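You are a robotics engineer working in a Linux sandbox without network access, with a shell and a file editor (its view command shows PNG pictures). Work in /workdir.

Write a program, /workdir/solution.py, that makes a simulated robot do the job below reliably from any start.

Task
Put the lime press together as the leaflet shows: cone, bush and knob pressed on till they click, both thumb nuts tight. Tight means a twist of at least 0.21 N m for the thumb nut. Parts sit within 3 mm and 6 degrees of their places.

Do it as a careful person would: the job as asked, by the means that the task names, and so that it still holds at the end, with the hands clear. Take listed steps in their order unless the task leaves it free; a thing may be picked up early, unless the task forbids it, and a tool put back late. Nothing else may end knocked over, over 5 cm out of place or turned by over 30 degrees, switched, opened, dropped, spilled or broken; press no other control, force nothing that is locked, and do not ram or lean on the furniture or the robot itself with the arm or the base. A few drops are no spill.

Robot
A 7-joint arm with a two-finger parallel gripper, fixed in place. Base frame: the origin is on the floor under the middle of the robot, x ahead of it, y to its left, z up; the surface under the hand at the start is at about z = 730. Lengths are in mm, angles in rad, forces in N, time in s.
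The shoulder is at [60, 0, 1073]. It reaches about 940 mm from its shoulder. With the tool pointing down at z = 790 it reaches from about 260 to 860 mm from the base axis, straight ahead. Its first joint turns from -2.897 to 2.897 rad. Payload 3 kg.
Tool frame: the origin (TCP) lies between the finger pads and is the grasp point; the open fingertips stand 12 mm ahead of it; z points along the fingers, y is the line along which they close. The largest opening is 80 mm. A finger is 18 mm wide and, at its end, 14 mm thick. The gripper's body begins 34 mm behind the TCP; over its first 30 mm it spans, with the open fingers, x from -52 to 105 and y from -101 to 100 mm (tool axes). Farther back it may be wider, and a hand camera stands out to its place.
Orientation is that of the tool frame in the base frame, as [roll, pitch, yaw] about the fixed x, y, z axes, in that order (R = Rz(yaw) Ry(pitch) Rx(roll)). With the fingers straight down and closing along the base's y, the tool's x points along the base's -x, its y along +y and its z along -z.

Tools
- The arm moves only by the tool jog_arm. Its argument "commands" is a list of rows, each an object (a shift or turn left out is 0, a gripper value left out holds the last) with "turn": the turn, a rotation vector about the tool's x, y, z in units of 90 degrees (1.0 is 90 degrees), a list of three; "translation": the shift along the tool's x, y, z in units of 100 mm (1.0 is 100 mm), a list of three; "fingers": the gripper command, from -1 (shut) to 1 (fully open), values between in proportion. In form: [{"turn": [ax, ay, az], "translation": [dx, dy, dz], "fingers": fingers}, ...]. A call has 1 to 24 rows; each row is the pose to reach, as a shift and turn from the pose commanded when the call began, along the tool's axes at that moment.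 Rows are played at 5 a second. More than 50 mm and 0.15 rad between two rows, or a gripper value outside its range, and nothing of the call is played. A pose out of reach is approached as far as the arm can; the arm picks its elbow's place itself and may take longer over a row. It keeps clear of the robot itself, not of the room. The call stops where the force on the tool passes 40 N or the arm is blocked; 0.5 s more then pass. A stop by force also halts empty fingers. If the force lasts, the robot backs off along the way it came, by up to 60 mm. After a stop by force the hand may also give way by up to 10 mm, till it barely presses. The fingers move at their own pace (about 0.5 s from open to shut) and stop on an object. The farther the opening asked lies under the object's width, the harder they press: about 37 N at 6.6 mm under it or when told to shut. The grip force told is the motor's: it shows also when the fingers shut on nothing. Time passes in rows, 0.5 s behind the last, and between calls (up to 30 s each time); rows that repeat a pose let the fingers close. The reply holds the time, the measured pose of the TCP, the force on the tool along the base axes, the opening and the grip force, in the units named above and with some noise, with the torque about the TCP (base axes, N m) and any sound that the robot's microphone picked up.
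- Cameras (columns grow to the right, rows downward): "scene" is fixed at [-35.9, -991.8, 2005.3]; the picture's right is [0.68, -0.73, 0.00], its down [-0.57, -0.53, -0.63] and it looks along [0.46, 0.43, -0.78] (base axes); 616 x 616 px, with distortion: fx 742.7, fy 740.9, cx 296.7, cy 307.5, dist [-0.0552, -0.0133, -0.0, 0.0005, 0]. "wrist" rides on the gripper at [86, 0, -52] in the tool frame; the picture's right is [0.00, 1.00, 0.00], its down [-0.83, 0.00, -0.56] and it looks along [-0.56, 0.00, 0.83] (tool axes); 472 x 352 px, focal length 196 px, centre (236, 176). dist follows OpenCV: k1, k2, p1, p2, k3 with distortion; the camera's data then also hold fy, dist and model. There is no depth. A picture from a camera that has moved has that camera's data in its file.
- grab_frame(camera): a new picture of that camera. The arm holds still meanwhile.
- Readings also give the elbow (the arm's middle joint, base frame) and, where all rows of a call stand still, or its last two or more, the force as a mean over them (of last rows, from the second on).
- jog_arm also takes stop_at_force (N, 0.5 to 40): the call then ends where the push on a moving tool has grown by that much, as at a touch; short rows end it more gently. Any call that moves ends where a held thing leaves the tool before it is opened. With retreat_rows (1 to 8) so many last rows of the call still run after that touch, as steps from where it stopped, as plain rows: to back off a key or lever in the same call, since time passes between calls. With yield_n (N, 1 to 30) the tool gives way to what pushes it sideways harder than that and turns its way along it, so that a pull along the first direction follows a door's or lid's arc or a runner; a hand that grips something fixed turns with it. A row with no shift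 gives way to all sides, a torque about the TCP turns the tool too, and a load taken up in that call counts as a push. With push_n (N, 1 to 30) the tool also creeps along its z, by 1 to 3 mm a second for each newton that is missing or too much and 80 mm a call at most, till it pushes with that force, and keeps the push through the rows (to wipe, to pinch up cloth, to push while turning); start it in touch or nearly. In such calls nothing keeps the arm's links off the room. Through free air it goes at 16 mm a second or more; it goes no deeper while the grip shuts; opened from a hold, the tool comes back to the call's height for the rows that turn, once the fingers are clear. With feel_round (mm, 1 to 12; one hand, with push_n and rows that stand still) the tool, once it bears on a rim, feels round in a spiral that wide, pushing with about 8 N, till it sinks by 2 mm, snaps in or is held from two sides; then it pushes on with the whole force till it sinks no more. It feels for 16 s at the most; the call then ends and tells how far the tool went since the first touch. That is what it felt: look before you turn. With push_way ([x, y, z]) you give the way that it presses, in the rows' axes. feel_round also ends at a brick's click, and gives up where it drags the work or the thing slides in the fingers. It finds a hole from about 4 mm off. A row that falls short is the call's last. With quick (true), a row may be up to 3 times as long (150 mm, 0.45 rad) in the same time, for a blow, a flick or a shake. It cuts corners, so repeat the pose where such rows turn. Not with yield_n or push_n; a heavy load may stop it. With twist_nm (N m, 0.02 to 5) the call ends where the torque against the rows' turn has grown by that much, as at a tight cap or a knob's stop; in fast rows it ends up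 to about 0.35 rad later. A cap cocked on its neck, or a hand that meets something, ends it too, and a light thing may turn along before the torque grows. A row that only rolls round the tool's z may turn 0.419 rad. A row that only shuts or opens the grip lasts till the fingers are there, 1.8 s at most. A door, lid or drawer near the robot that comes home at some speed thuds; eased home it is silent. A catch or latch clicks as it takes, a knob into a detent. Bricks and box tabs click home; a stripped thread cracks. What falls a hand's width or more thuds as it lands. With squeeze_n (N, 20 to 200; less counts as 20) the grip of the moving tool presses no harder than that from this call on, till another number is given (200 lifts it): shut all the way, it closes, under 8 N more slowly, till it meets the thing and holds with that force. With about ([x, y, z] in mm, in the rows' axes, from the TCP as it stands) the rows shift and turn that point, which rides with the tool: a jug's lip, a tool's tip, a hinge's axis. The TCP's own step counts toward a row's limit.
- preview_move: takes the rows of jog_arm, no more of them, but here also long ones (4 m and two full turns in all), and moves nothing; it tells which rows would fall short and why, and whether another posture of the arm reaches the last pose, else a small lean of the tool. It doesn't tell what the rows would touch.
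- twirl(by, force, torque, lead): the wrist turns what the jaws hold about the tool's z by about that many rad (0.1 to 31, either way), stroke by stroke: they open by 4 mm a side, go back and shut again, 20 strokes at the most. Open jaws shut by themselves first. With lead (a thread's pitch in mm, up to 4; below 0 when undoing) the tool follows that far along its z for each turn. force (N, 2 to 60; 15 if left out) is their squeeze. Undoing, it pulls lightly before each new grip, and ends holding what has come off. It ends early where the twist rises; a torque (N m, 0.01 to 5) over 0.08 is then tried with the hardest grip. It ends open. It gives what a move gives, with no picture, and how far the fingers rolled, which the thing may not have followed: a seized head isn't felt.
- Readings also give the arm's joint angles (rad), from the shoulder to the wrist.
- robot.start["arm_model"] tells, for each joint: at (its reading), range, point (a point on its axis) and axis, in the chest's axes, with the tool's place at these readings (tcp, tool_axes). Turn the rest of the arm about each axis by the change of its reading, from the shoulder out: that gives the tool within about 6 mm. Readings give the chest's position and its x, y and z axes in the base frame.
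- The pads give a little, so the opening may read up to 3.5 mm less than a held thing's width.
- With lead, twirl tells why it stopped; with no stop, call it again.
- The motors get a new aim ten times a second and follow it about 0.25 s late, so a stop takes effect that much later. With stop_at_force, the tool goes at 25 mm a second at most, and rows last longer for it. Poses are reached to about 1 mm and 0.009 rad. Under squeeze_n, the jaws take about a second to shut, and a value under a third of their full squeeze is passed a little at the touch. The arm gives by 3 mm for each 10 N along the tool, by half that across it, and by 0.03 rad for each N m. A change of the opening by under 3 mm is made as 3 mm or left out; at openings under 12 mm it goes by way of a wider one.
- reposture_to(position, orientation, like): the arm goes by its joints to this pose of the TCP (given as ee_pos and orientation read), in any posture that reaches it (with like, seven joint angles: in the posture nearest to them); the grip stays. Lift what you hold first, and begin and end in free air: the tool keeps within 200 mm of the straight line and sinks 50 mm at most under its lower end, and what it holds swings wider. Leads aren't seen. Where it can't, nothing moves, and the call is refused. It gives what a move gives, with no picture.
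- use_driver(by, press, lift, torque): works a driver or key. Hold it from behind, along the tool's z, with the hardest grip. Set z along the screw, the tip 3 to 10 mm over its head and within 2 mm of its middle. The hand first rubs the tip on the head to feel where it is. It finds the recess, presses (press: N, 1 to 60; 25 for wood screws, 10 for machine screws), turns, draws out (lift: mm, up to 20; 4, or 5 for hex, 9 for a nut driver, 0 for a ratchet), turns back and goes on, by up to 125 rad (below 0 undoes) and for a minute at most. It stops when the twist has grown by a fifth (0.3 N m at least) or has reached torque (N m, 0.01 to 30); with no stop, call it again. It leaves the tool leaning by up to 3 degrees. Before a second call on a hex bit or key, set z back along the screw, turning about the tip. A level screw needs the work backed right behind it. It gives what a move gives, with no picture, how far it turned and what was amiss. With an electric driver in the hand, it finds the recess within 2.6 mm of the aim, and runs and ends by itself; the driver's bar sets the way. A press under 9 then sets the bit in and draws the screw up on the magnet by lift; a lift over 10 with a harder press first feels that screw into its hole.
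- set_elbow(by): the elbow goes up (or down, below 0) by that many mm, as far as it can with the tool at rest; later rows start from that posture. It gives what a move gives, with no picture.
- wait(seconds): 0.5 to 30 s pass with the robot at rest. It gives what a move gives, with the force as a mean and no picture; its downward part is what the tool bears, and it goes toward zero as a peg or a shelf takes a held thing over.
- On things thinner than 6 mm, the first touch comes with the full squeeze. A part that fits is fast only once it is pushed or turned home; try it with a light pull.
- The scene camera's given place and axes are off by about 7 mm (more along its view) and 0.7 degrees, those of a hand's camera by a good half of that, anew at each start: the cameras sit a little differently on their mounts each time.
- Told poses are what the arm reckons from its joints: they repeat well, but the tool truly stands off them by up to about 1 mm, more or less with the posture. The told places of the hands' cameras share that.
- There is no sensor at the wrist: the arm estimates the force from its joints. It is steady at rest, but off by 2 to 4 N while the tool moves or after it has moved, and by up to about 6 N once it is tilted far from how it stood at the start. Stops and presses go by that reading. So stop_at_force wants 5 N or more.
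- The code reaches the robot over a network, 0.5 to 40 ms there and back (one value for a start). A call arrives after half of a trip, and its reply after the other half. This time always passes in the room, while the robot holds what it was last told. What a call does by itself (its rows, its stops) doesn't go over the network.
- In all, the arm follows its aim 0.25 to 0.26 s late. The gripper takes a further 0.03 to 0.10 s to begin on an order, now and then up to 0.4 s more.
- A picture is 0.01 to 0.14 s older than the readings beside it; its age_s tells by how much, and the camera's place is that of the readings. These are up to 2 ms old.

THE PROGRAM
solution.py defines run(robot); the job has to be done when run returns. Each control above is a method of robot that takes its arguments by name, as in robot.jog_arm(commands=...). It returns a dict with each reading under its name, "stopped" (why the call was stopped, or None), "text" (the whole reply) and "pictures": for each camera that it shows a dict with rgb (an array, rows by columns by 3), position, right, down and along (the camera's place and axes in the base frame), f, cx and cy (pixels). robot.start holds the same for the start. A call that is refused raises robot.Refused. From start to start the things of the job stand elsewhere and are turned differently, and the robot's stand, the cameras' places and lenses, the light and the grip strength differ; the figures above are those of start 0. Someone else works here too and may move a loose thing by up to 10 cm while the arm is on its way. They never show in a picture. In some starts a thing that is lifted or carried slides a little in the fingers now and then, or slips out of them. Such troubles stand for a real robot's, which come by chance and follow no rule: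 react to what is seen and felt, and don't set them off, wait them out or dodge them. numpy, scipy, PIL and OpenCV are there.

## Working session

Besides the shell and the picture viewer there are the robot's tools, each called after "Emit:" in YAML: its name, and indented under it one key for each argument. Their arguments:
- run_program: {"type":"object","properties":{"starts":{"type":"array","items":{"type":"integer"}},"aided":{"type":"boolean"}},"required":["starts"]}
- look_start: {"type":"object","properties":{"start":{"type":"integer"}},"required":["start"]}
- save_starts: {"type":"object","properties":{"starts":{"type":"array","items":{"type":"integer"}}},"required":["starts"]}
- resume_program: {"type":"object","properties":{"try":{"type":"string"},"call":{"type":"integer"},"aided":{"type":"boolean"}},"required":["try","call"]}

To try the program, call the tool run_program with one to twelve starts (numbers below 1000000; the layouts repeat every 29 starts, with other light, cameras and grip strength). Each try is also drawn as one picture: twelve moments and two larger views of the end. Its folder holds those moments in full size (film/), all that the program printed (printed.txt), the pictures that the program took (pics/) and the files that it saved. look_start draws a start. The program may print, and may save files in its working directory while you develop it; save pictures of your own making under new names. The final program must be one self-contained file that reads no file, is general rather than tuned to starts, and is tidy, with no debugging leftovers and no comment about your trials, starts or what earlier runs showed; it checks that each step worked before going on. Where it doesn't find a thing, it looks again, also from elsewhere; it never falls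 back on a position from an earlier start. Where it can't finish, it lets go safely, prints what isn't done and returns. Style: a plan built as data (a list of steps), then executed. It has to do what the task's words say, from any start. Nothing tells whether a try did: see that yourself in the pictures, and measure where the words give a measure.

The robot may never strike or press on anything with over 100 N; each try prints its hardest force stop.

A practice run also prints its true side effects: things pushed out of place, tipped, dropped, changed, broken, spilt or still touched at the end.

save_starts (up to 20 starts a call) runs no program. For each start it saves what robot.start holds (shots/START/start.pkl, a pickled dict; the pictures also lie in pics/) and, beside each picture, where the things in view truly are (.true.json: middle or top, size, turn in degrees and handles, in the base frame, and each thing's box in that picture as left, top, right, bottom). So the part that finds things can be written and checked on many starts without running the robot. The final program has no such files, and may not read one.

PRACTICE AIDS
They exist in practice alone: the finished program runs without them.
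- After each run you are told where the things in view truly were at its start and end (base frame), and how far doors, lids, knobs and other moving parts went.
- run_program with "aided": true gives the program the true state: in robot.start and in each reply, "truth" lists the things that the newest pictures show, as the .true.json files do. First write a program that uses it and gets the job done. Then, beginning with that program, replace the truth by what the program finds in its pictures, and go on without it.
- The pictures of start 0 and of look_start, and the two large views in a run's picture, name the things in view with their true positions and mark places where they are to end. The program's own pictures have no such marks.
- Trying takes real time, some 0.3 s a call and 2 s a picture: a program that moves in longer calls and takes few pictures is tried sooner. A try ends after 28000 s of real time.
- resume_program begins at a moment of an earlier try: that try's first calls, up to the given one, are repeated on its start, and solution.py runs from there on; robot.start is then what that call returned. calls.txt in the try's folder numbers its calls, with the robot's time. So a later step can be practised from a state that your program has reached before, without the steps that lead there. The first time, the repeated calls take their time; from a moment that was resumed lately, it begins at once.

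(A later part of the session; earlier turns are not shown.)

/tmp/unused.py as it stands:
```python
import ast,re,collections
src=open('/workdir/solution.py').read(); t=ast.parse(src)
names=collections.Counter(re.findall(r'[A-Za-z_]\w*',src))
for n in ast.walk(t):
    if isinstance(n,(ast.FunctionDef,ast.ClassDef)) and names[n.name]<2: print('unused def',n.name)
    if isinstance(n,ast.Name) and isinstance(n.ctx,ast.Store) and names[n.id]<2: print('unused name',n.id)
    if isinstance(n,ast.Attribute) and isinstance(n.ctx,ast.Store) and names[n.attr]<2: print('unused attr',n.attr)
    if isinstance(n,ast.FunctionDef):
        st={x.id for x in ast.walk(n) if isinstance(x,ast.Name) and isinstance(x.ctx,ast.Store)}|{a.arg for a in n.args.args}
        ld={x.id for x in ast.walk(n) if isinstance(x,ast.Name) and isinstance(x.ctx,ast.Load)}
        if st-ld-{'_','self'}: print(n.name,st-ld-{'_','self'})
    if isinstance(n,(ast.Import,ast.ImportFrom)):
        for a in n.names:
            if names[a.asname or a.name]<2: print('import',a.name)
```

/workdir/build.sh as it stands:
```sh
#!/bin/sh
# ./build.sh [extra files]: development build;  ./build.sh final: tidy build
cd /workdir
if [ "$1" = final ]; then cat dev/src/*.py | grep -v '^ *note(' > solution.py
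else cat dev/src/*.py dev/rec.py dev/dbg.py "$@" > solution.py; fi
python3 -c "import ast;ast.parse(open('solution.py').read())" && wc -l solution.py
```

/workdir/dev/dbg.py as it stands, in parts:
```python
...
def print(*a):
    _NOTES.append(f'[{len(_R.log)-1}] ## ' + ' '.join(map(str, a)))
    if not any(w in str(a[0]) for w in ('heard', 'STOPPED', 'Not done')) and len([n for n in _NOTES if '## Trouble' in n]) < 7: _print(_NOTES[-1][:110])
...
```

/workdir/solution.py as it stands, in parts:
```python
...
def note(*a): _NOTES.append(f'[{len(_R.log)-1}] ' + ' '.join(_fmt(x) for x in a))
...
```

Emit:
run_program:
  starts: [3,4,8,14,16,18,27,11]
  aided: true

```text
start 3: the program ran to its end; ended at 1016 s after 712 calls; force stops 0; side effects: press bridge was dropped, not set down; press cup was dropped, not set down; press plunger was dropped, not set down; picture: runs/088_start3/film.png
truly, at the start (base frame, mm): steel juice cup middle [375.0, 781.0, 772.0], turned -40.0 degrees; pip sieve middle [426.0, 362.0, 754.0], turned -159.0 degrees; plunger middle [342.0, 651.0, 804.0], turned 136.0 degrees; cross bar middle [757.0, 377.0, 748.0], turned 78.0 degrees; ribbed cone middle [312.0, 460.0, 760.0], turned 93.0 degrees; guide bush middle [625.0, 218.0, 752.0], turned -151.0 degrees; thumb nut middle [363.0, 427.0, 750.0], turned 119.0 degrees; thumb nut middle [890.0, 243.0, 750.0], turned -22.0 degrees; push knob middle [750.0, 106.0, 757.0], turned 46.0 degrees; press stand middle [588.0, 447.0, 829.0], turned -45.0 degrees; white board middle [574.0, 433.0, 742.0], turned -45.0 degrees
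truly, at the end (base frame, mm): steel juice cup middle [589.0, 447.0, 786.0], turned -111.0 degrees; pip sieve middle [589.0, 447.0, 820.0], turned -98.0 degrees; plunger middle [589.0, 447.0, 884.0], turned 107.0 degrees; cross bar middle [589.0, 447.0, 898.0], turned 135.0 degrees; guide bush middle [589.0, 447.0, 905.0], turned -166.0 degrees; thumb nut middle [637.0, 399.0, 920.0], turned 89.0 degrees; thumb nut middle [540.0, 495.0, 920.0], turned -67.0 degrees; push knob middle [589.0, 447.0, 952.0], turned 76.0 degrees
[400] ## Trouble: the cross bar isn't where it was

start 4: the program ran to its end; ended at 1109 s after 722 calls; force stops 0; side effects: none; picture: runs/088_start4/film.png
truly, at the start (base frame, mm): steel juice cup middle [509.0, 570.0, 772.0], turned -79.0 degrees; plunger middle [388.0, 752.0, 804.0], turned 135.0 degrees; cross bar middle [755.0, 314.0, 748.0], turned 158.0 degrees; ribbed cone middle [411.0, 344.0, 760.0], turned -55.0 degrees; guide bush middle [713.0, 120.0, 752.0], turned 8.0 degrees; thumb nut middle [703.0, 239.0, 750.0], turned 45.0 degrees; thumb nut middle [847.0, 224.0, 750.0], turned 133.0 degrees; push knob middle [583.0, 213.0, 757.0], turned -99.0 degrees
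truly, at the end (base frame, mm): steel juice cup middle [589.0, 447.0, 786.0], turned 108.0 degrees; pip sieve middle [588.0, 447.0, 820.0], turned -112.0 degrees; plunger middle [587.0, 447.0, 884.0], turned 90.0 degrees; cross bar middle [587.0, 447.0, 898.0], turned 135.0 degrees; guide bush middle [587.0, 447.0, 905.0], turned 15.0 degrees; thumb nut middle [636.0, 399.0, 920.0], turned 46.0 degrees; thumb nut middle [540.0, 495.0, 920.0], turned -171.0 degrees; push knob middle [587.0, 447.0, 952.0], turned -85.0 degrees
[119] ## Trouble: the cup slipped out of the fingers

start 8: the program ran to its end; ended at 958 s after 657 calls; force stops 0; side effects: none; picture: runs/088_start8/film.png
truly, at the start (base frame, mm): steel juice cup middle [657.0, 520.0, 772.0], turned 40.0 degrees; pip sieve middle [366.0, 556.0, 754.0], turned -176.0 degrees; cross bar middle [849.0, 243.0, 748.0], turned 126.0 degrees; ribbed cone middle [253.0, 567.0, 760.0], turned 123.0 degrees; guide bush middle [502.0, 397.0, 752.0], turned 99.0 degrees; thumb nut middle [742.0, 225.0, 750.0], turned -116.0 degrees; thumb nut middle [694.0, 383.0, 750.0], turned -23.0 degrees; push knob middle [526.0, 305.0, 757.0], turned 7.0 degrees
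truly, at the end (base frame, mm): steel juice cup middle [588.0, 447.0, 786.0], turned 85.0 degrees; pip sieve middle [588.0, 447.0, 820.0], turned -150.0 degrees; plunger middle [589.0, 446.0, 884.0], turned 5.0 degrees; cross bar middle [589.0, 446.0, 898.0], turned 135.0 degrees; guide bush middle [589.0, 446.0, 905.0], turned 177.0 degrees; thumb nut middle [636.0, 399.0, 920.0], turned -101.0 degrees; thumb nut middle [540.0, 495.0, 920.0], turned 2.0 degrees; push knob middle [589.0, 446.0, 952.0], turned 7.0 degrees

start 14: the program ran to its end; ended at 1401 s after 900 calls; force stops 0; side effects: none; picture: runs/088_start14/film.png
truly, at the start (base frame, mm): steel juice cup middle [471.0, 593.0, 772.0], turned 30.0 degrees; pip sieve middle [366.0, 447.0, 754.0], turned -128.0 degrees; plunger middle [501.0, 679.0, 804.0], turned 25.0 degrees; cross bar middle [795.0, 264.0, 748.0], turned 178.0 degrees; ribbed cone middle [269.0, 590.0, 760.0], turned -91.0 degrees; guide bush middle [728.0, 117.0, 752.0], turned 101.0 degrees; thumb nut middle [565.0, 336.0, 750.0], turned -24.0 degrees; thumb nut middle [679.0, 440.0, 750.0], turned 113.0 degrees; push knob middle [595.0, 191.0, 757.0], turned -13.0 degrees; press stand middle [553.0, 482.0, 829.0], turned -45.0 degrees; white board middle [539.0, 468.0, 742.0], turned -45.0 degrees
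truly, at the end (base frame, mm): steel juice cup middle [553.0, 483.0, 786.0], turned -11.0 degrees; pip sieve middle [554.0, 483.0, 820.0], turned 145.0 degrees; plunger middle [553.0, 483.0, 884.0], turned 17.0 degrees; cross bar middle [553.0, 483.0, 898.0], turned 135.0 degrees; guide bush middle [553.0, 483.0, 905.0], turned 61.0 degrees; thumb nut middle [601.0, 434.0, 920.0], turned -9.0 degrees; thumb nut middle [505.0, 530.0, 920.0], turned 12.0 degrees; push knob middle [553.0, 483.0, 952.0], turned 32.0 degrees
[460] ## Trouble: the bush slipped out of the fingers

start 16: the program ran to its end; ended at 1032 s after 692 calls; force stops 1, the hardest at 40 N; side effects: none; picture: runs/088_start16/film.png
truly, at the start (base frame, mm): steel juice cup middle [514.0, 660.0, 772.0], turned 32.0 degrees; plunger middle [329.0, 790.0, 804.0], turned 150.0 degrees; cross bar middle [743.0, 415.0, 748.0], turned -44.0 degrees; ribbed cone middle [385.0, 454.0, 760.0], turned -52.0 degrees; guide bush middle [698.0, 122.0, 752.0], turned -88.0 degrees; thumb nut middle [628.0, 156.0, 750.0], turned -29.0 degrees; thumb nut middle [698.0, 347.0, 750.0], turned 140.0 degrees; push knob middle [716.0, 185.0, 757.0], turned -137.0 degrees
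truly, at the end (base frame, mm): steel juice cup middle [552.0, 483.0, 786.0], turned -169.0 degrees; pip sieve middle [552.0, 483.0, 820.0], turned 15.0 degrees; plunger middle [552.0, 484.0, 884.0], turned 134.0 degrees; cross bar middle [552.0, 483.0, 898.0], turned -45.0 degrees; guide bush middle [552.0, 483.0, 905.0], turned -72.0 degrees; thumb nut middle [505.0, 530.0, 920.0], turned -42.0 degrees; thumb nut middle [601.0, 434.0, 920.0], turned 141.0 degrees; push knob middle [552.0, 484.0, 952.0], turned -107.0 degrees
[36] ## Trouble: the cup isn't where it was

start 18: the program ran to its end; ended at 896 s after 616 calls; force stops 0; side effects: none; picture: runs/088_start18/film.png
truly, at the start (base frame, mm): steel juice cup middle [363.0, 668.0, 772.0], turned -128.0 degrees; pip sieve middle [325.0, 480.0, 754.0], turned 108.0 degrees; plunger middle [288.0, 767.0, 804.0], turned -72.0 degrees; cross bar middle [782.0, 386.0, 748.0], turned -46.0 degrees; guide bush middle [610.0, 211.0, 752.0], turned -135.0 degrees; thumb nut middle [545.0, 285.0, 750.0], turned -78.0 degrees; thumb nut middle [618.0, 365.0, 750.0], turned -51.0 degrees; push knob middle [675.0, 184.0, 757.0], turned -121.0 degrees
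truly, at the end (base frame, mm): steel juice cup middle [483.0, 554.0, 786.0], turned -143.0 degrees; pip sieve middle [484.0, 554.0, 820.0], turned 56.0 degrees; plunger middle [483.0, 553.0, 884.0], turned -91.0 degrees; cross bar middle [483.0, 554.0, 898.0], turned -45.0 degrees; guide bush middle [483.0, 554.0, 905.0], turned -150.0 degrees; thumb nut middle [434.0, 601.0, 920.0], turned -78.0 degrees; thumb nut middle [531.0, 505.0, 920.0], turned -72.0 degrees; push knob middle [483.0, 553.0, 952.0], turned -85.0 degrees
[95] ## Trouble: the sieve slipped out of the fingers

start 27: the program ran to its end; ended at 1455 s after 946 calls; force stops 0; side effects: none; picture: runs/088_start27/film.png
truly, at the start (base frame, mm): steel juice cup middle [605.0, -519.0, 772.0], turned -108.0 degrees; pip sieve middle [523.0, -374.0, 754.0], turned -102.0 degrees; plunger middle [708.0, -373.0, 804.0], turned -89.0 degrees; cross bar middle [264.0, -767.0, 748.0], turned -50.0 degrees; ribbed cone middle [605.0, -245.0, 760.0], turned 74.0 degrees; guide bush middle [63.0, -701.0, 752.0], turned 96.0 degrees; thumb nut middle [115.0, -652.0, 750.0], turned -77.0 degrees; thumb nut middle [288.0, -661.0, 750.0], turned 122.0 degrees; push knob middle [95.0, -757.0, 757.0], turned -173.0 degrees; press stand middle [412.0, -553.0, 829.0], turned -135.0 degrees; white board middle [397.0, -539.0, 742.0], turned -135.0 degrees
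truly, at the end (base frame, mm): steel juice cup middle [412.0, -554.0, 786.0], turned -156.0 degrees; pip sieve middle [412.0, -555.0, 820.0], turned -101.0 degrees; plunger middle [413.0, -554.0, 884.0], turned -119.0 degrees; cross bar middle [413.0, -554.0, 898.0], turned -135.0 degrees; guide bush middle [413.0, -554.0, 905.0], turned 152.0 degrees; thumb nut middle [364.0, -602.0, 920.0], turned -32.0 degrees; thumb nut middle [460.0, -505.0, 920.0], turned 76.0 degrees; push knob middle [413.0, -554.0, 952.0], turned -141.0 degrees

start 11: the program ran to its end; ended at 1004 s after 679 calls; force stops 0; side effects: none; picture: runs/088_start11/film.png
truly, at the start (base frame, mm): steel juice cup middle [790.0, 152.0, 772.0], turned -18.0 degrees; pip sieve middle [562.0, 312.0, 754.0], turned -61.0 degrees; plunger middle [761.0, 304.0, 804.0], turned 95.0 degrees; cross bar middle [685.0, -341.0, 748.0], turned 64.0 degrees; ribbed cone middle [511.0, 59.0, 760.0], turned -178.0 degrees; guide bush middle [540.0, -298.0, 752.0], turned -115.0 degrees; thumb nut middle [576.0, 16.0, 750.0], turned -3.0 degrees; thumb nut middle [816.0, -329.0, 750.0], turned 75.0 degrees; push knob middle [528.0, -365.0, 757.0], turned -75.0 degrees
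truly, at the end (base frame, mm): steel juice cup middle [682.0, -49.0, 786.0], turned -91.0 degrees; pip sieve middle [683.0, -49.0, 820.0], turned -46.0 degrees; plunger middle [683.0, -50.0, 884.0], turned 65.0 degrees; cross bar middle [683.0, -50.0, 898.0], turned 90.0 degrees; guide bush middle [683.0, -50.0, 905.0], turned -26.0 degrees; thumb nut middle [682.0, -118.0, 920.0], turned -12.0 degrees; thumb nut middle [682.0, 18.0, 920.0], turned 82.0 degrees; push knob middle [683.0, -50.0, 952.0], turned 176.0 degrees
```

```bash
cd /workdir; cp -r dev/src dev/src_e24; grep -B6 -A4 "passed its limit" runs/088_start16/notes.txt | cut -c1-130,200-300; for s in 3 4 8 14 16 18 27 11; do echo == $s; ./dg.py 088_start$s | grep -E "find|inspect|## Tr|draw " | grep -v "let fall" | cut -c1-130 | head -8; done
```

```text
[494] gap 27.0
[498] line up -90 drop 0 cost 0.56
[499] mate 0.8 [-0.13  0.44]
[502] insert [-1.43  1.  ] short by 0.3 [-0.2, 0.6, -0.3]
[509] sits bush [0.59 0.63] 0.9 [552.1 483.3 907. ] t1 (true [552.0, 483.0, 906.0] t0)
[511] hover 0.64 [-0.3   0.66  0.  ] cost 0.42 lean 0
[517] ##   [517] STOPPED jog_arm: stopped in row 6: the force on the tool passed its limit at 40 N (the readings are from after th] p=[551.7, 484.6, 928.1]
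[517] ##   [517] heard snap in jog_arm
[517] pressed 928.1 [0.3, -3.1, 0.3] True
[524] inspect thumb nut 0.81 [698.2 347.8 751.4] t0 (true [698.0, 347.0, 750.0] t0)
[527] hover 0.56 [-0.27 -0.12  0.  ] cost 0.21 lean 0
== 3
   [28] find cup 0.41 [375.8 781.7 769.4] t0 (true [375.0, 781.0, 772.0] t0)
   [35] inspect cup 0.45 [376.4 783. 769.6] t0 (true [375.0, 781.0, 772.0] t0)
   [400] ## Trouble: the cross bar isn't where it was
== 4
   [119] ## Trouble: the cup slipped out of the fingers
   [129] find cup 0.32 [597.6 446.7 789.6] t9 (true [598.0, 448.0, 790.0] t10)
== 8
   [309] draw [-56.57 56.57 0. ] [-0.1 -0.16 -1.99] [-0.6, -1.3, 1.7]
== 14
   [95] draw [-70.08 0. 0. ] [-0.24 0.11 -3.58] [0.6, 0.6, 2.6]
   [193] find sieve 0.73 [435.9 494.6 754.9] t0 (true [435.0, 494.0, 761.0] t165)
   [206] inspect sieve 0.56 [437.6 494.6 760.6] t180 (true [435.0, 494.0, 761.0] t165)
   [460] ## Trouble: the bush slipped out of the fingers
   [601] ## Trouble: the bush slipped out of the fingers
== 16
   [36] ## Trouble: the cup isn't where it was
   [391] draw [ 45.92 -110.87 0. ] [ 0.41 0.37 -1.92] [-0.6, -1.3, 0.6]
   [606] find thumb nut 0.59 [626.1 176.1 753.5] t180 (true [626.0, 175.0, 750.0] t0)
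== 18
   [95] ## Trouble: the sieve slipped out of the fingers
   [315] draw [-56.57 -56.57 0. ] [ 0.56 0.6 -1.81] [0.1, -1.0, 2.0]
== 27
   [34] inspect cup 0.61 [ 606.1 -522.3 771.9] t0 (true [605.0, -519.0, 772.0] t0)
   [57] find cup 0.4 [ 785.8 -291.8 761.9] t88 (true [562.0, -578.0, 777.0] t75)
   [61] inspect cup 0.16 [ 781.2 -285.6 759.3] t94 (true [562.0, -578.0, 777.0] t75)
   [61] find cup 0.17 [ 635.3 -136.7 757.7] t91 (true [562.0, -578.0, 777.0] t75)
   [72] find cup 0.22 [ 78. -635. 783.9] t101 (true [562.0, -578.0, 777.0] t75)
   [80] find cup 0.24 [ 41.3 -682.4 775.2] t87 (true [562.0, -578.0, 777.0] t75)
   [86] find cup 0.28 [476.1 -5.7 762.6] t98 (true [562.0, -578.0, 777.0] t75)
   [99] inspect cup 0.4 [ 561.8 -578.4 776.5] t77 (true [562.0, -578.0, 777.0] t75)
== 11
   [499] draw [-110.87 45.92 0. ] [ 0.93 0.7 -1.99] [-1.7, -1.2, 0.6]
```

```bash
cd /workdir && ./build.sh final && awk 'length>120' solution.py; python3 /tmp/unused.py; grep -c "note(" solution.py; diff dev/final_086.py solution.py; cp solution.py dev/final_089.py
```

```text
1865 solution.py
0
981,982c981,982
<         across = np.arange(-reach, reach + 1, 3)
<         shifts = lattice(across, across, [0] if resting else np.arange(-12, 13, 4)).reshape(-1, 3)
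---
>         across, heights = np.arange(-reach, reach + 1, 3), [0] if resting else np.arange(-12, 13, 4)
>         shifts = lattice(across, across, heights).reshape(-1, 3) @ self.bench.site[:3, :3].T
```

Emit:
run_program:
  starts: [3012,3013,3014,3015,3016,3017,3018,3019,3020,3021,3022,3023]

```text
start 3012: the program ran to its end; ended at 1019 s after 496 calls; force stops 0; side effects: none; picture: runs/089_start3012/film.png
truly, at the start (base frame, mm): steel juice cup middle [765.0, 327.0, 772.0], turned 156.0 degrees; pip sieve middle [562.0, 88.0, 754.0], turned -29.0 degrees; plunger middle [786.0, 151.0, 804.0], turned 71.0 degrees; cross bar middle [768.0, -376.0, 748.0], turned -156.0 degrees; ribbed cone middle [661.0, 332.0, 760.0], turned 79.0 degrees; guide bush middle [513.0, -176.0, 744.0], turned 87.0 degrees; thumb nut middle [520.0, -91.0, 742.0], turned -95.0 degrees; thumb nut middle [849.0, -195.0, 750.0], turned 67.0 degrees; push knob middle [574.0, -384.0, 757.0], turned -15.0 degrees; press stand middle [732.0, -50.0, 829.0], turned -90.0 degrees; white board middle [712.0, -50.0, 742.0], turned -90.0 degrees
truly, at the end (base frame, mm): steel juice cup middle [732.0, -50.0, 786.0], turned 126.0 degrees; pip sieve middle [732.0, -51.0, 820.0], turned -30.0 degrees; plunger middle [732.0, -51.0, 884.0], turned 56.0 degrees; cross bar middle [731.0, -51.0, 898.0], turned -90.0 degrees; guide bush middle [731.0, -51.0, 905.0], turned -15.0 degrees; thumb nut middle [731.0, -119.0, 912.0], turned -87.0 degrees; thumb nut middle [731.0, 17.0, 912.0], turned 98.0 degrees; push knob middle [732.0, -51.0, 952.0], turned 16.0 degrees
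Trouble: there is no free way for the arm
Trouble: there is no free way for the arm
The lime press is put together.

start 3013: the program ran to its end; ended at 947 s after 435 calls; force stops 0; side effects: none; picture: runs/089_start3013/film.png
truly, at the start (base frame, mm): steel juice cup middle [704.0, 211.0, 772.0], turned 16.0 degrees; pip sieve middle [537.0, 25.0, 754.0], turned -164.0 degrees; plunger middle [804.0, 281.0, 804.0], turned -33.0 degrees; cross bar middle [702.0, -286.0, 748.0], turned 41.0 degrees; ribbed cone middle [564.0, 347.0, 760.0], turned -79.0 degrees; guide bush middle [565.0, -208.0, 752.0], turned -146.0 degrees; thumb nut middle [616.0, 154.0, 750.0], turned -27.0 degrees; thumb nut middle [817.0, -176.0, 750.0], turned 52.0 degrees; push knob middle [538.0, -93.0, 757.0], turned -144.0 degrees; press stand middle [682.0, 0.0, 829.0], turned -90.0 degrees; white board middle [662.0, 0.0, 742.0], turned -90.0 degrees
truly, at the end (base frame, mm): steel juice cup middle [681.0, -2.0, 786.0], turned 31.0 degrees; pip sieve middle [681.0, -2.0, 820.0], turned -165.0 degrees; plunger middle [682.0, -2.0, 884.0], turned -64.0 degrees; cross bar middle [682.0, -1.0, 898.0], turned 89.0 degrees; guide bush middle [682.0, -1.0, 905.0], turned -117.0 degrees; thumb nut middle [682.0, 67.0, 912.0], turned -75.0 degrees; thumb nut middle [680.0, -69.0, 912.0], turned 41.0 degrees; push knob middle [682.0, -2.0, 952.0], turned -131.0 degrees
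The lime press is put together.

start 3014: the program ran to its end; ended at 856 s after 391 calls; force stops 1, the hardest at 40 N; side effects: none; picture: runs/089_start3014/film.png
truly, at the start (base frame, mm): steel juice cup middle [605.0, -519.0, 772.0], turned -108.0 degrees; pip sieve middle [523.0, -374.0, 754.0], turned -102.0 degrees; plunger middle [708.0, -373.0, 804.0], turned -89.0 degrees; cross bar middle [264.0, -767.0, 748.0], turned -50.0 degrees; ribbed cone middle [605.0, -245.0, 760.0], turned 74.0 degrees; guide bush middle [63.0, -701.0, 752.0], turned 96.0 degrees; thumb nut middle [115.0, -652.0, 750.0], turned -77.0 degrees; thumb nut middle [288.0, -661.0, 750.0], turned 122.0 degrees; push knob middle [95.0, -757.0, 757.0], turned -173.0 degrees
truly, at the end (base frame, mm): steel juice cup middle [412.0, -553.0, 786.0], turned -153.0 degrees; pip sieve middle [413.0, -553.0, 820.0], turned -102.0 degrees; plunger middle [412.0, -554.0, 884.0], turned -118.0 degrees; cross bar middle [412.0, -553.0, 898.0], turned 45.0 degrees; guide bush middle [412.0, -553.0, 905.0], turned 51.0 degrees; thumb nut middle [459.0, -505.0, 912.0], turned -77.0 degrees; thumb nut middle [363.0, -601.0, 912.0], turned 59.0 degrees; push knob middle [412.0, -554.0, 952.0], turned -142.0 degrees
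The lime press is put together.

start 3015: the program ran to its end; ended at 938 s after 457 calls; force stops 0; side effects: none; picture: runs/089_start3015/film.png
truly, at the start (base frame, mm): steel juice cup middle [822.0, 217.0, 772.0], turned 126.0 degrees; pip sieve middle [561.0, -19.0, 754.0], turned -153.0 degrees; plunger middle [854.0, 384.0, 804.0], turned -40.0 degrees; cross bar middle [776.0, -181.0, 748.0], turned -45.0 degrees; ribbed cone middle [539.0, 217.0, 760.0], turned 103.0 degrees; guide bush middle [639.0, -173.0, 752.0], turned -90.0 degrees; thumb nut middle [685.0, 197.0, 750.0], turned -88.0 degrees; thumb nut middle [775.0, -68.0, 750.0], turned -67.0 degrees; push knob middle [676.0, -350.0, 757.0], turned 67.0 degrees
truly, at the end (base frame, mm): steel juice cup middle [732.0, 49.0, 786.0], turned 80.0 degrees; pip sieve middle [732.0, 48.0, 820.0], turned -155.0 degrees; plunger middle [732.0, 50.0, 884.0], turned -41.0 degrees; cross bar middle [732.0, 50.0, 898.0], turned -91.0 degrees; guide bush middle [732.0, 50.0, 905.0], turned -121.0 degrees; thumb nut middle [733.0, 117.0, 912.0], turned -120.0 degrees; thumb nut middle [731.0, -19.0, 912.0], turned -38.0 degrees; push knob middle [732.0, 50.0, 952.0], turned 140.0 degrees
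The lime press is put together.

start 3016: the program ran to its end; ended at 1182 s after 618 calls; force stops 0; side effects: none; picture: runs/089_start3016/film.png
truly, at the start (base frame, mm): steel juice cup middle [790.0, 101.0, 772.0], turned -76.0 degrees; pip sieve middle [501.0, -40.0, 754.0], turned -179.0 degrees; plunger middle [785.0, -29.0, 804.0], turned 93.0 degrees; cross bar middle [723.0, -309.0, 748.0], turned 86.0 degrees; ribbed cone middle [569.0, 231.0, 760.0], turned 178.0 degrees; guide bush middle [428.0, -171.0, 740.0], turned -152.0 degrees; thumb nut middle [549.0, -474.0, 750.0], turned -176.0 degrees; thumb nut middle [682.0, -506.0, 750.0], turned -124.0 degrees; push knob middle [518.0, -400.0, 757.0], turned -106.0 degrees
truly, at the end (base frame, mm): steel juice cup middle [681.0, -101.0, 786.0], turned -135.0 degrees; pip sieve middle [682.0, -102.0, 820.0], turned -178.0 degrees; plunger middle [682.0, -102.0, 884.0], turned 93.0 degrees; cross bar middle [682.0, -101.0, 898.0], turned 90.0 degrees; guide bush middle [682.0, -101.0, 905.0], turned -75.0 degrees; thumb nut middle [683.0, -169.0, 912.0], turned 152.0 degrees; thumb nut middle [681.0, -33.0, 912.0], turned -89.0 degrees; push knob middle [682.0, -102.0, 952.0], turned -76.0 degrees
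Trouble: the cone slipped out of the fingers
Trouble: the cross bar isn't where it was
Trouble: the bush slipped out of the fingers
The lime press is put together.

start 3017: the program ran to its end; ended at 859 s after 407 calls; force stops 0; side effects: none; picture: runs/089_start3017/film.png
truly, at the start (base frame, mm): steel juice cup middle [523.0, 636.0, 772.0], turned -64.0 degrees; pip sieve middle [407.0, 498.0, 754.0], turned -163.0 degrees; plunger middle [373.0, 697.0, 804.0], turned 172.0 degrees; cross bar middle [755.0, 328.0, 748.0], turned -26.0 degrees; ribbed cone middle [368.0, 395.0, 760.0], turned -153.0 degrees; guide bush middle [672.0, 176.0, 752.0], turned 149.0 degrees; thumb nut middle [572.0, 291.0, 750.0], turned -132.0 degrees; thumb nut middle [877.0, 223.0, 750.0], turned -86.0 degrees; push knob middle [790.0, 118.0, 757.0], turned 155.0 degrees; press stand middle [588.0, 447.0, 829.0], turned -45.0 degrees; white board middle [574.0, 433.0, 742.0], turned -45.0 degrees
truly, at the end (base frame, mm): steel juice cup middle [588.0, 447.0, 786.0], turned -109.0 degrees; pip sieve middle [589.0, 447.0, 820.0], turned 107.0 degrees; plunger middle [589.0, 447.0, 884.0], turned 142.0 degrees; cross bar middle [589.0, 447.0, 898.0], turned -45.0 degrees; guide bush middle [589.0, 447.0, 905.0], turned 104.0 degrees; thumb nut middle [636.0, 399.0, 912.0], turned -119.0 degrees; thumb nut middle [540.0, 495.0, 912.0], turned -66.0 degrees; push knob middle [589.0, 447.0, 952.0], turned -174.0 degrees
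The lime press is put together.

start 3018: the program ran to its end; ended at 1073 s after 504 calls; force stops 1, the hardest at 40 N; side effects: none; picture: runs/089_start3018/film.png
truly, at the start (base frame, mm): steel juice cup middle [844.0, 380.0, 772.0], turned -162.0 degrees; pip sieve middle [691.0, 423.0, 754.0], turned -32.0 degrees; plunger middle [826.0, 92.0, 804.0], turned -6.0 degrees; cross bar middle [799.0, -281.0, 748.0], turned 71.0 degrees; ribbed cone middle [650.0, 239.0, 760.0], turned -141.0 degrees; guide bush middle [594.0, -206.0, 752.0], turned -111.0 degrees; thumb nut middle [689.0, -133.0, 750.0], turned -101.0 degrees; thumb nut middle [860.0, -72.0, 750.0], turned 79.0 degrees; push knob middle [644.0, -339.0, 757.0], turned 158.0 degrees
truly, at the end (base frame, mm): steel juice cup middle [733.0, 49.0, 786.0], turned 108.0 degrees; pip sieve middle [732.0, 49.0, 820.0], turned -33.0 degrees; plunger middle [732.0, 50.0, 884.0], turned -6.0 degrees; cross bar middle [732.0, 50.0, 898.0], turned 90.0 degrees; guide bush middle [732.0, 50.0, 905.0], turned -51.0 degrees; thumb nut middle [731.0, -19.0, 912.0], turned -164.0 degrees; thumb nut middle [732.0, 117.0, 912.0], turned 91.0 degrees; push knob middle [732.0, 50.0, 952.0], turned -171.0 degrees
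The lime press is put together.

start 3019: the program ran to its end; ended at 1012 s after 500 calls; force stops 0; side effects: none; picture: runs/089_start3019/film.png
truly, at the start (base frame, mm): steel juice cup middle [375.0, 781.0, 772.0], turned -40.0 degrees; pip sieve middle [426.0, 362.0, 754.0], turned -159.0 degrees; plunger middle [342.0, 651.0, 804.0], turned 136.0 degrees; cross bar middle [757.0, 377.0, 748.0], turned 78.0 degrees; ribbed cone middle [312.0, 460.0, 760.0], turned 93.0 degrees; guide bush middle [625.0, 218.0, 752.0], turned -151.0 degrees; thumb nut middle [363.0, 427.0, 750.0], turned 119.0 degrees; thumb nut middle [890.0, 243.0, 750.0], turned -22.0 degrees; push knob middle [750.0, 106.0, 757.0], turned 46.0 degrees; press stand middle [588.0, 447.0, 829.0], turned -45.0 degrees; white board middle [574.0, 433.0, 742.0], turned -45.0 degrees
truly, at the end (base frame, mm): steel juice cup middle [587.0, 447.0, 786.0], turned -130.0 degrees; pip sieve middle [587.0, 447.0, 820.0], turned 155.0 degrees; plunger middle [588.0, 447.0, 884.0], turned 106.0 degrees; cross bar middle [588.0, 447.0, 898.0], turned 135.0 degrees; guide bush middle [588.0, 447.0, 905.0], turned 164.0 degrees; thumb nut middle [636.0, 398.0, 912.0], turned 69.0 degrees; thumb nut middle [540.0, 495.0, 912.0], turned -96.0 degrees; push knob middle [588.0, 447.0, 952.0], turned 76.0 degrees
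Trouble: the fingers missed the thumb nut
The lime press is put together.

start 3020: the program ran to its end; ended at 939 s after 421 calls; force stops 0; side effects: none; picture: runs/089_start3020/film.png
truly, at the start (base frame, mm): steel juice cup middle [509.0, 570.0, 772.0], turned -79.0 degrees; pip sieve middle [295.0, 637.0, 754.0], turned -69.0 degrees; plunger middle [388.0, 752.0, 804.0], turned 135.0 degrees; cross bar middle [755.0, 314.0, 748.0], turned 158.0 degrees; ribbed cone middle [411.0, 344.0, 760.0], turned -55.0 degrees; guide bush middle [713.0, 120.0, 752.0], turned 8.0 degrees; thumb nut middle [703.0, 239.0, 750.0], turned 45.0 degrees; thumb nut middle [847.0, 224.0, 750.0], turned 133.0 degrees; push knob middle [583.0, 213.0, 757.0], turned -99.0 degrees
truly, at the end (base frame, mm): steel juice cup middle [589.0, 447.0, 786.0], turned -50.0 degrees; pip sieve middle [588.0, 447.0, 820.0], turned -114.0 degrees; plunger middle [590.0, 447.0, 884.0], turned 90.0 degrees; cross bar middle [589.0, 447.0, 898.0], turned 135.0 degrees; guide bush middle [589.0, 447.0, 905.0], turned -67.0 degrees; thumb nut middle [636.0, 399.0, 912.0], turned 27.0 degrees; thumb nut middle [540.0, 495.0, 912.0], turned 118.0 degrees; push knob middle [590.0, 447.0, 952.0], turned -84.0 degrees
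The lime press is put together.

start 3021: the program ran to its end; ended at 933 s after 440 calls; force stops 0; side effects: none; picture: runs/089_start3021/film.png
truly, at the start (base frame, mm): steel juice cup middle [367.0, 689.0, 772.0], turned 122.0 degrees; pip sieve middle [209.0, 752.0, 754.0], turned -89.0 degrees; plunger middle [383.0, 810.0, 804.0], turned -153.0 degrees; cross bar middle [688.0, 515.0, 748.0], turned -53.0 degrees; ribbed cone middle [241.0, 576.0, 760.0], turned -99.0 degrees; guide bush middle [430.0, 433.0, 752.0], turned 148.0 degrees; thumb nut middle [580.0, 206.0, 750.0], turned -157.0 degrees; thumb nut middle [655.0, 400.0, 750.0], turned 173.0 degrees; push knob middle [496.0, 380.0, 757.0], turned 43.0 degrees
truly, at the end (base frame, mm): steel juice cup middle [519.0, 518.0, 786.0], turned 91.0 degrees; pip sieve middle [518.0, 518.0, 820.0], turned -135.0 degrees; plunger middle [519.0, 518.0, 884.0], turned 177.0 degrees; cross bar middle [519.0, 517.0, 898.0], turned -45.0 degrees; guide bush middle [519.0, 517.0, 905.0], turned 88.0 degrees; thumb nut middle [566.0, 469.0, 912.0], turned -176.0 degrees; thumb nut middle [470.0, 565.0, 912.0], turned -166.0 degrees; push knob middle [519.0, 518.0, 952.0], turned 43.0 degrees
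The lime press is put together.

start 3022: the program ran to its end; ended at 894 s after 409 calls; force stops 0; side effects: none; picture: runs/089_start3022/film.png
truly, at the start (base frame, mm): steel juice cup middle [802.0, -98.0, 772.0], turned 66.0 degrees; pip sieve middle [523.0, 193.0, 754.0], turned 116.0 degrees; plunger middle [754.0, 177.0, 804.0], turned 135.0 degrees; cross bar middle [706.0, -379.0, 748.0], turned -93.0 degrees; ribbed cone middle [523.0, -38.0, 760.0], turned -112.0 degrees; guide bush middle [597.0, -239.0, 752.0], turned 98.0 degrees; thumb nut middle [527.0, -320.0, 750.0], turned 17.0 degrees; thumb nut middle [690.0, -257.0, 750.0], turned 147.0 degrees; push knob middle [502.0, -210.0, 757.0], turned -155.0 degrees; press stand middle [682.0, -50.0, 829.0], turned -90.0 degrees; white board middle [662.0, -50.0, 742.0], turned -90.0 degrees
truly, at the end (base frame, mm): steel juice cup middle [682.0, -51.0, 786.0], turned 126.0 degrees; pip sieve middle [681.0, -51.0, 820.0], turned 71.0 degrees; plunger middle [683.0, -51.0, 884.0], turned 120.0 degrees; cross bar middle [683.0, -51.0, 898.0], turned -90.0 degrees; guide bush middle [683.0, -51.0, 905.0], turned -142.0 degrees; thumb nut middle [682.0, 17.0, 912.0], turned -43.0 degrees; thumb nut middle [681.0, -119.0, 912.0], turned 158.0 degrees; push knob middle [683.0, -51.0, 952.0], turned -140.0 degrees
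Trouble: the cup isn't where it was
The lime press is put together.

start 3023: the program ran to its end; ended at 900 s after 421 calls; force stops 0; side effects: none; picture: runs/089_start3023/film.png
truly, at the start (base frame, mm): steel juice cup middle [727.0, 340.0, 772.0], turned 57.0 degrees; pip sieve middle [596.0, 271.0, 754.0], turned -8.0 degrees; plunger middle [694.0, 138.0, 804.0], turned -151.0 degrees; cross bar middle [752.0, -290.0, 748.0], turned -90.0 degrees; ribbed cone middle [523.0, 179.0, 760.0], turned -167.0 degrees; guide bush middle [464.0, -89.0, 744.0], turned 87.0 degrees; thumb nut middle [522.0, 40.0, 750.0], turned -174.0 degrees; thumb nut middle [690.0, -297.0, 750.0], turned -117.0 degrees; push knob middle [596.0, -435.0, 757.0], turned 51.0 degrees
truly, at the end (base frame, mm): steel juice cup middle [681.0, -51.0, 786.0], turned 11.0 degrees; pip sieve middle [681.0, -51.0, 820.0], turned -53.0 degrees; plunger middle [682.0, -51.0, 884.0], turned -166.0 degrees; cross bar middle [681.0, -51.0, 898.0], turned -90.0 degrees; guide bush middle [681.0, -51.0, 905.0], turned -105.0 degrees; thumb nut middle [682.0, 18.0, 912.0], turned 157.0 degrees; thumb nut middle [681.0, -118.0, 912.0], turned -134.0 degrees; push knob middle [682.0, -51.0, 952.0], turned 81.0 degrees
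The lime press is put together.
```

```bash
cd /workdir; cmp solution.py dev/final_089.py && echo same; cat runs/089_start3014/printed.txt; grep -v -E "^[0-9]+ [0-9.]+ s [a-z_]+$" runs/089_start3014/calls.txt runs/089_start3018/calls.txt | head; ls runs/089_start3014/film; python3 - <<'E'
import cv2,numpy as np,glob
ims=[]
for d in sorted(glob.glob('/workdir/runs/089_*')):
    f=sorted(glob.glob(d+'/pics/*_wrist.png'))[-2]
    im=cv2.imread(f).astype(np.float32); im=np.clip((im/np.percentile(im,99))**0.8*255,0,255).astype(np.uint8)
    cv2.putText(im,d[-4:],(5,18),0,.6,(0,255,255),2); ims.append(im)
cv2.imwrite('/workdir/v/a.png',np.vstack([np.hstack(ims[i:i+4]) for i in range(0,12,4)]))
E
```

```text
same
The lime press is put together.
00_0s.png
01_22s.png
02_74s.png
03_98s.png
04_128s.png
05_160s.png
06_199s.png
07_249s.png
08_313s.png
09_495s.png
10_675s.png
11_856s.png
```

View /workdir/runs/089_start3014/film.png

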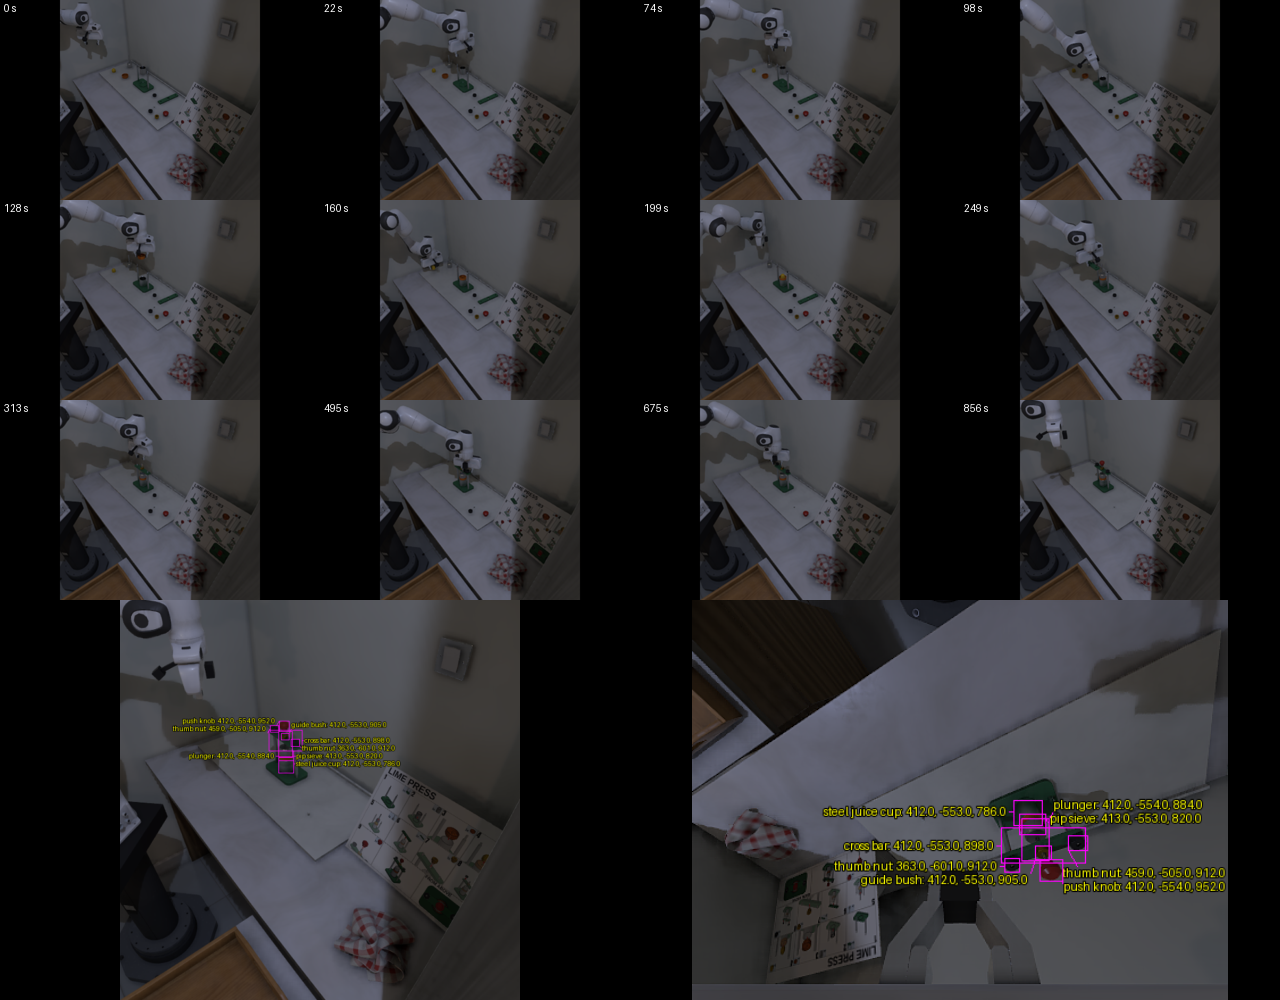

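View /workdir/v/a.png

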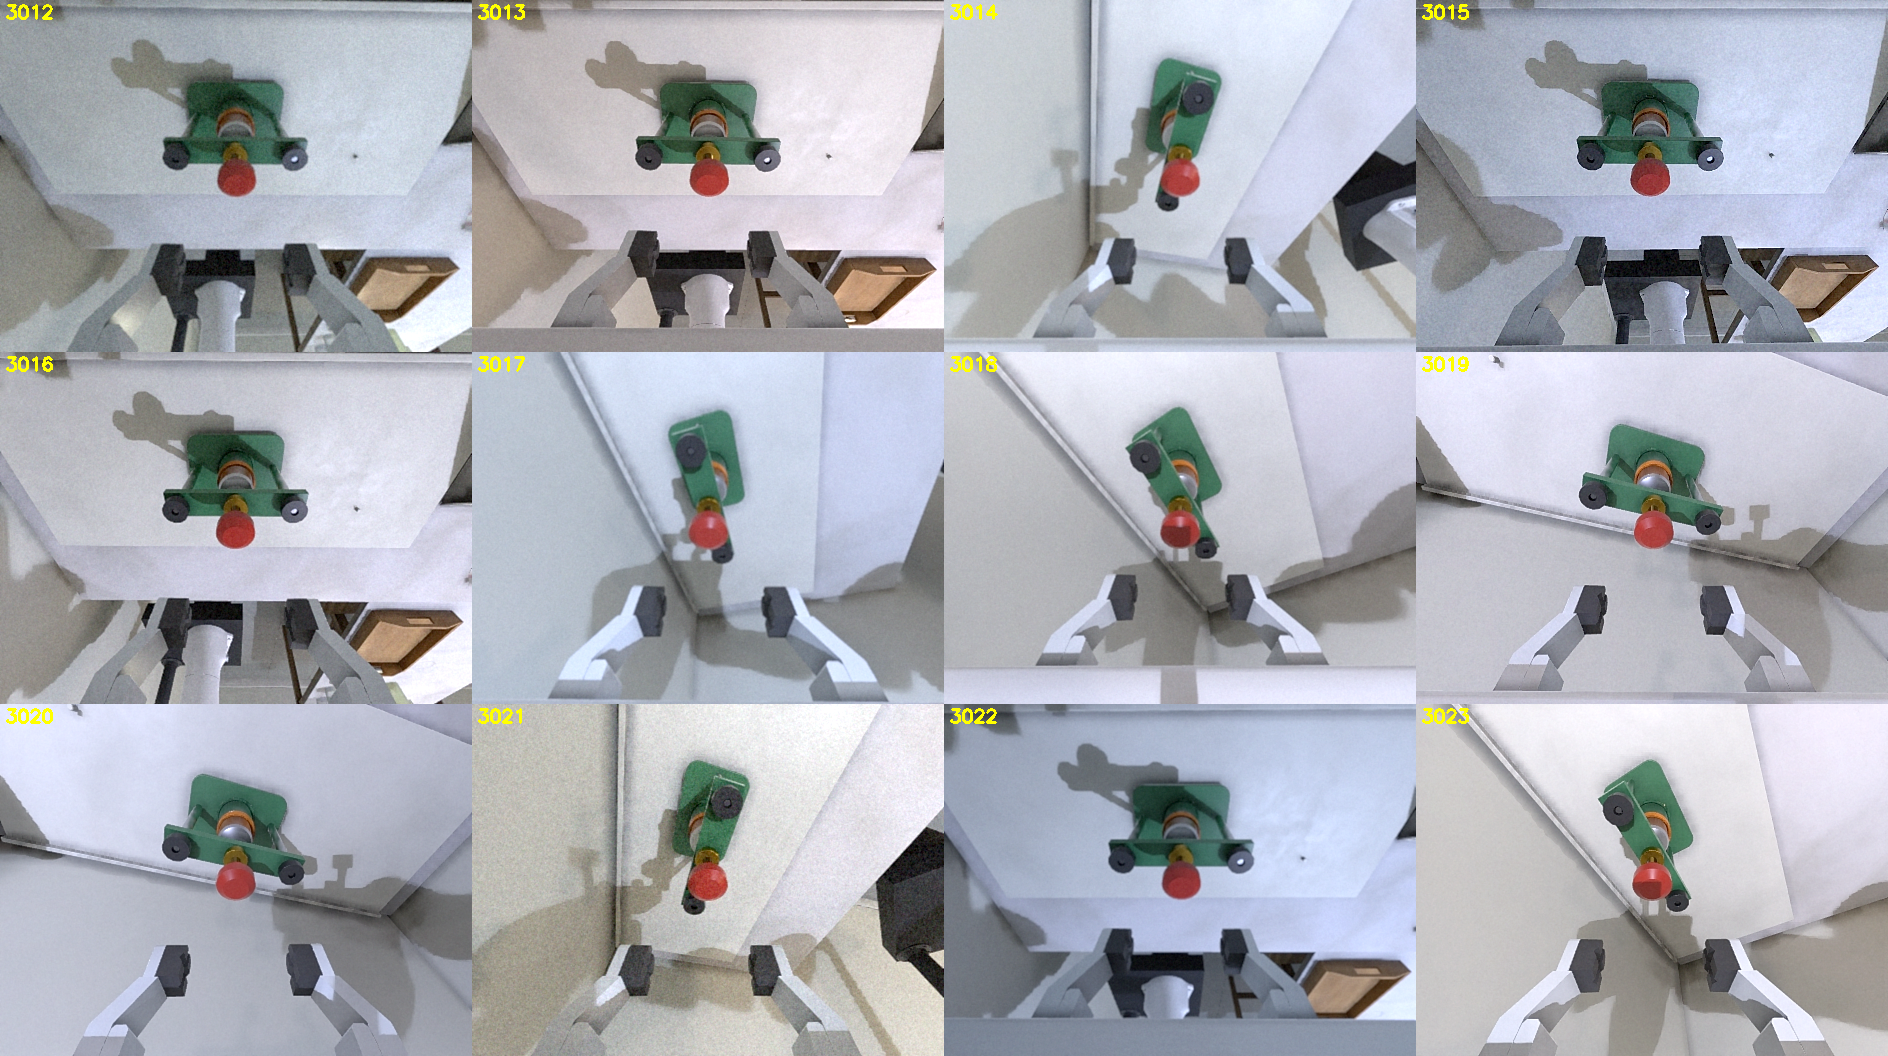

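```bash
cd /workdir && python3 - <<'E'
for r in ('088_start16','089_start3014','089_start3018','089_start3013'):
    C=[l.split() for l in open(f'runs/{r}/calls.txt') if l[0].isdigit()]
    T=[float(c[1]) for c in C]; N=[c[3] for c in C]
    print('==',r)
    # stretches of >=6 jog_arm calls in a row that follow a picture and are not in a twirl block
    i=0
    while i<len(N):
        j=i
        while j<len(N) and N[j]=='jog_arm': j+=1
        if 6<=j-i<=11 and N[i-1]=='grab_frame' and (j>=len(N) or N[j]!='twirl'):
            print('  ',C[i][0],[round(T[k]-T[k-1],1) for k in range(i,j)])
        i=max(j,i+1)
E
```

```text
== 088_start16
   304 [0.8, 1.1, 0.8, 1.7, 2.1, 0.9, 1.7]
   372 [0.9, 1.5, 2.0, 0.9, 0.9, 1.4]
   389 [0.7, 1.0, 1.7, 2.2, 5.3, 0.9]
   445 [1.0, 1.0, 1.5, 2.5, 0.9, 1.0, 1.2]
   500 [0.9, 1.5, 2.7, 1.0, 0.9, 1.1]
   512 [0.8, 0.9, 0.8, 1.7, 2.1, 1.6, 0.9, 1.4]
   686 [0.8, 0.9, 0.7, 1.7, 2.2, 0.9]
== 089_start3014
   116 [0.8, 1.1, 0.7, 1.8, 2.1, 2.1, 0.9, 1.3]
   140 [1.0, 1.5, 1.9, 0.7, 0.9, 1.0]
   171 [1.2, 0.9, 1.3, 2.1, 1.8, 1.4]
   182 [1.1, 1.1, 1.5, 2.4, 0.7, 0.9]
   208 [0.9, 1.3, 2.7, 0.9, 0.9, 1.4]
   220 [0.8, 0.9, 0.7, 1.7, 2.1, 2.2, 1.2, 0.9, 1.4]
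   384 [0.8, 0.9, 0.7, 1.8, 2.1, 2.1, 1.1]
== 089_start3018
   142 [0.7, 1.0, 0.9, 1.7, 2.1, 2.1, 1.1]
   166 [1.1, 1.5, 1.9, 0.9, 0.9, 1.4]
   218 [1.1, 0.9, 1.5, 2.6, 0.7, 0.9]
   244 [1.6, 1.4, 2.7, 0.9, 0.9, 1.1]
   256 [0.8, 0.9, 0.8, 1.7, 2.1, 2.1, 2.1, 1.0, 1.2]
   343 [0.7, 1.0, 1.8, 2.1, 5.3, 0.9]
   373 [0.7, 1.1, 1.9, 2.1, 3.2, 1.0]
   497 [0.7, 1.0, 0.8, 1.7, 2.2, 2.1, 0.9]
== 089_start3013
   118 [0.8, 1.3, 0.7, 1.7, 2.1, 0.9, 1.3]
   164 [0.9, 1.3, 1.9, 0.9, 0.9, 1.2]
   195 [1.0, 0.9, 1.4, 2.6, 0.8, 1.0]
   221 [0.9, 1.5, 3.0, 0.9, 0.9, 1.3]
   233 [0.7, 0.9, 0.7, 1.7, 2.1, 2.1, 2.1, 0.9, 1.4]
   257 [0.8, 0.9, 1.8, 2.1, 5.4, 0.8]
   428 [0.8, 1.1, 0.7, 1.7, 2.1, 2.1, 0.9]
```

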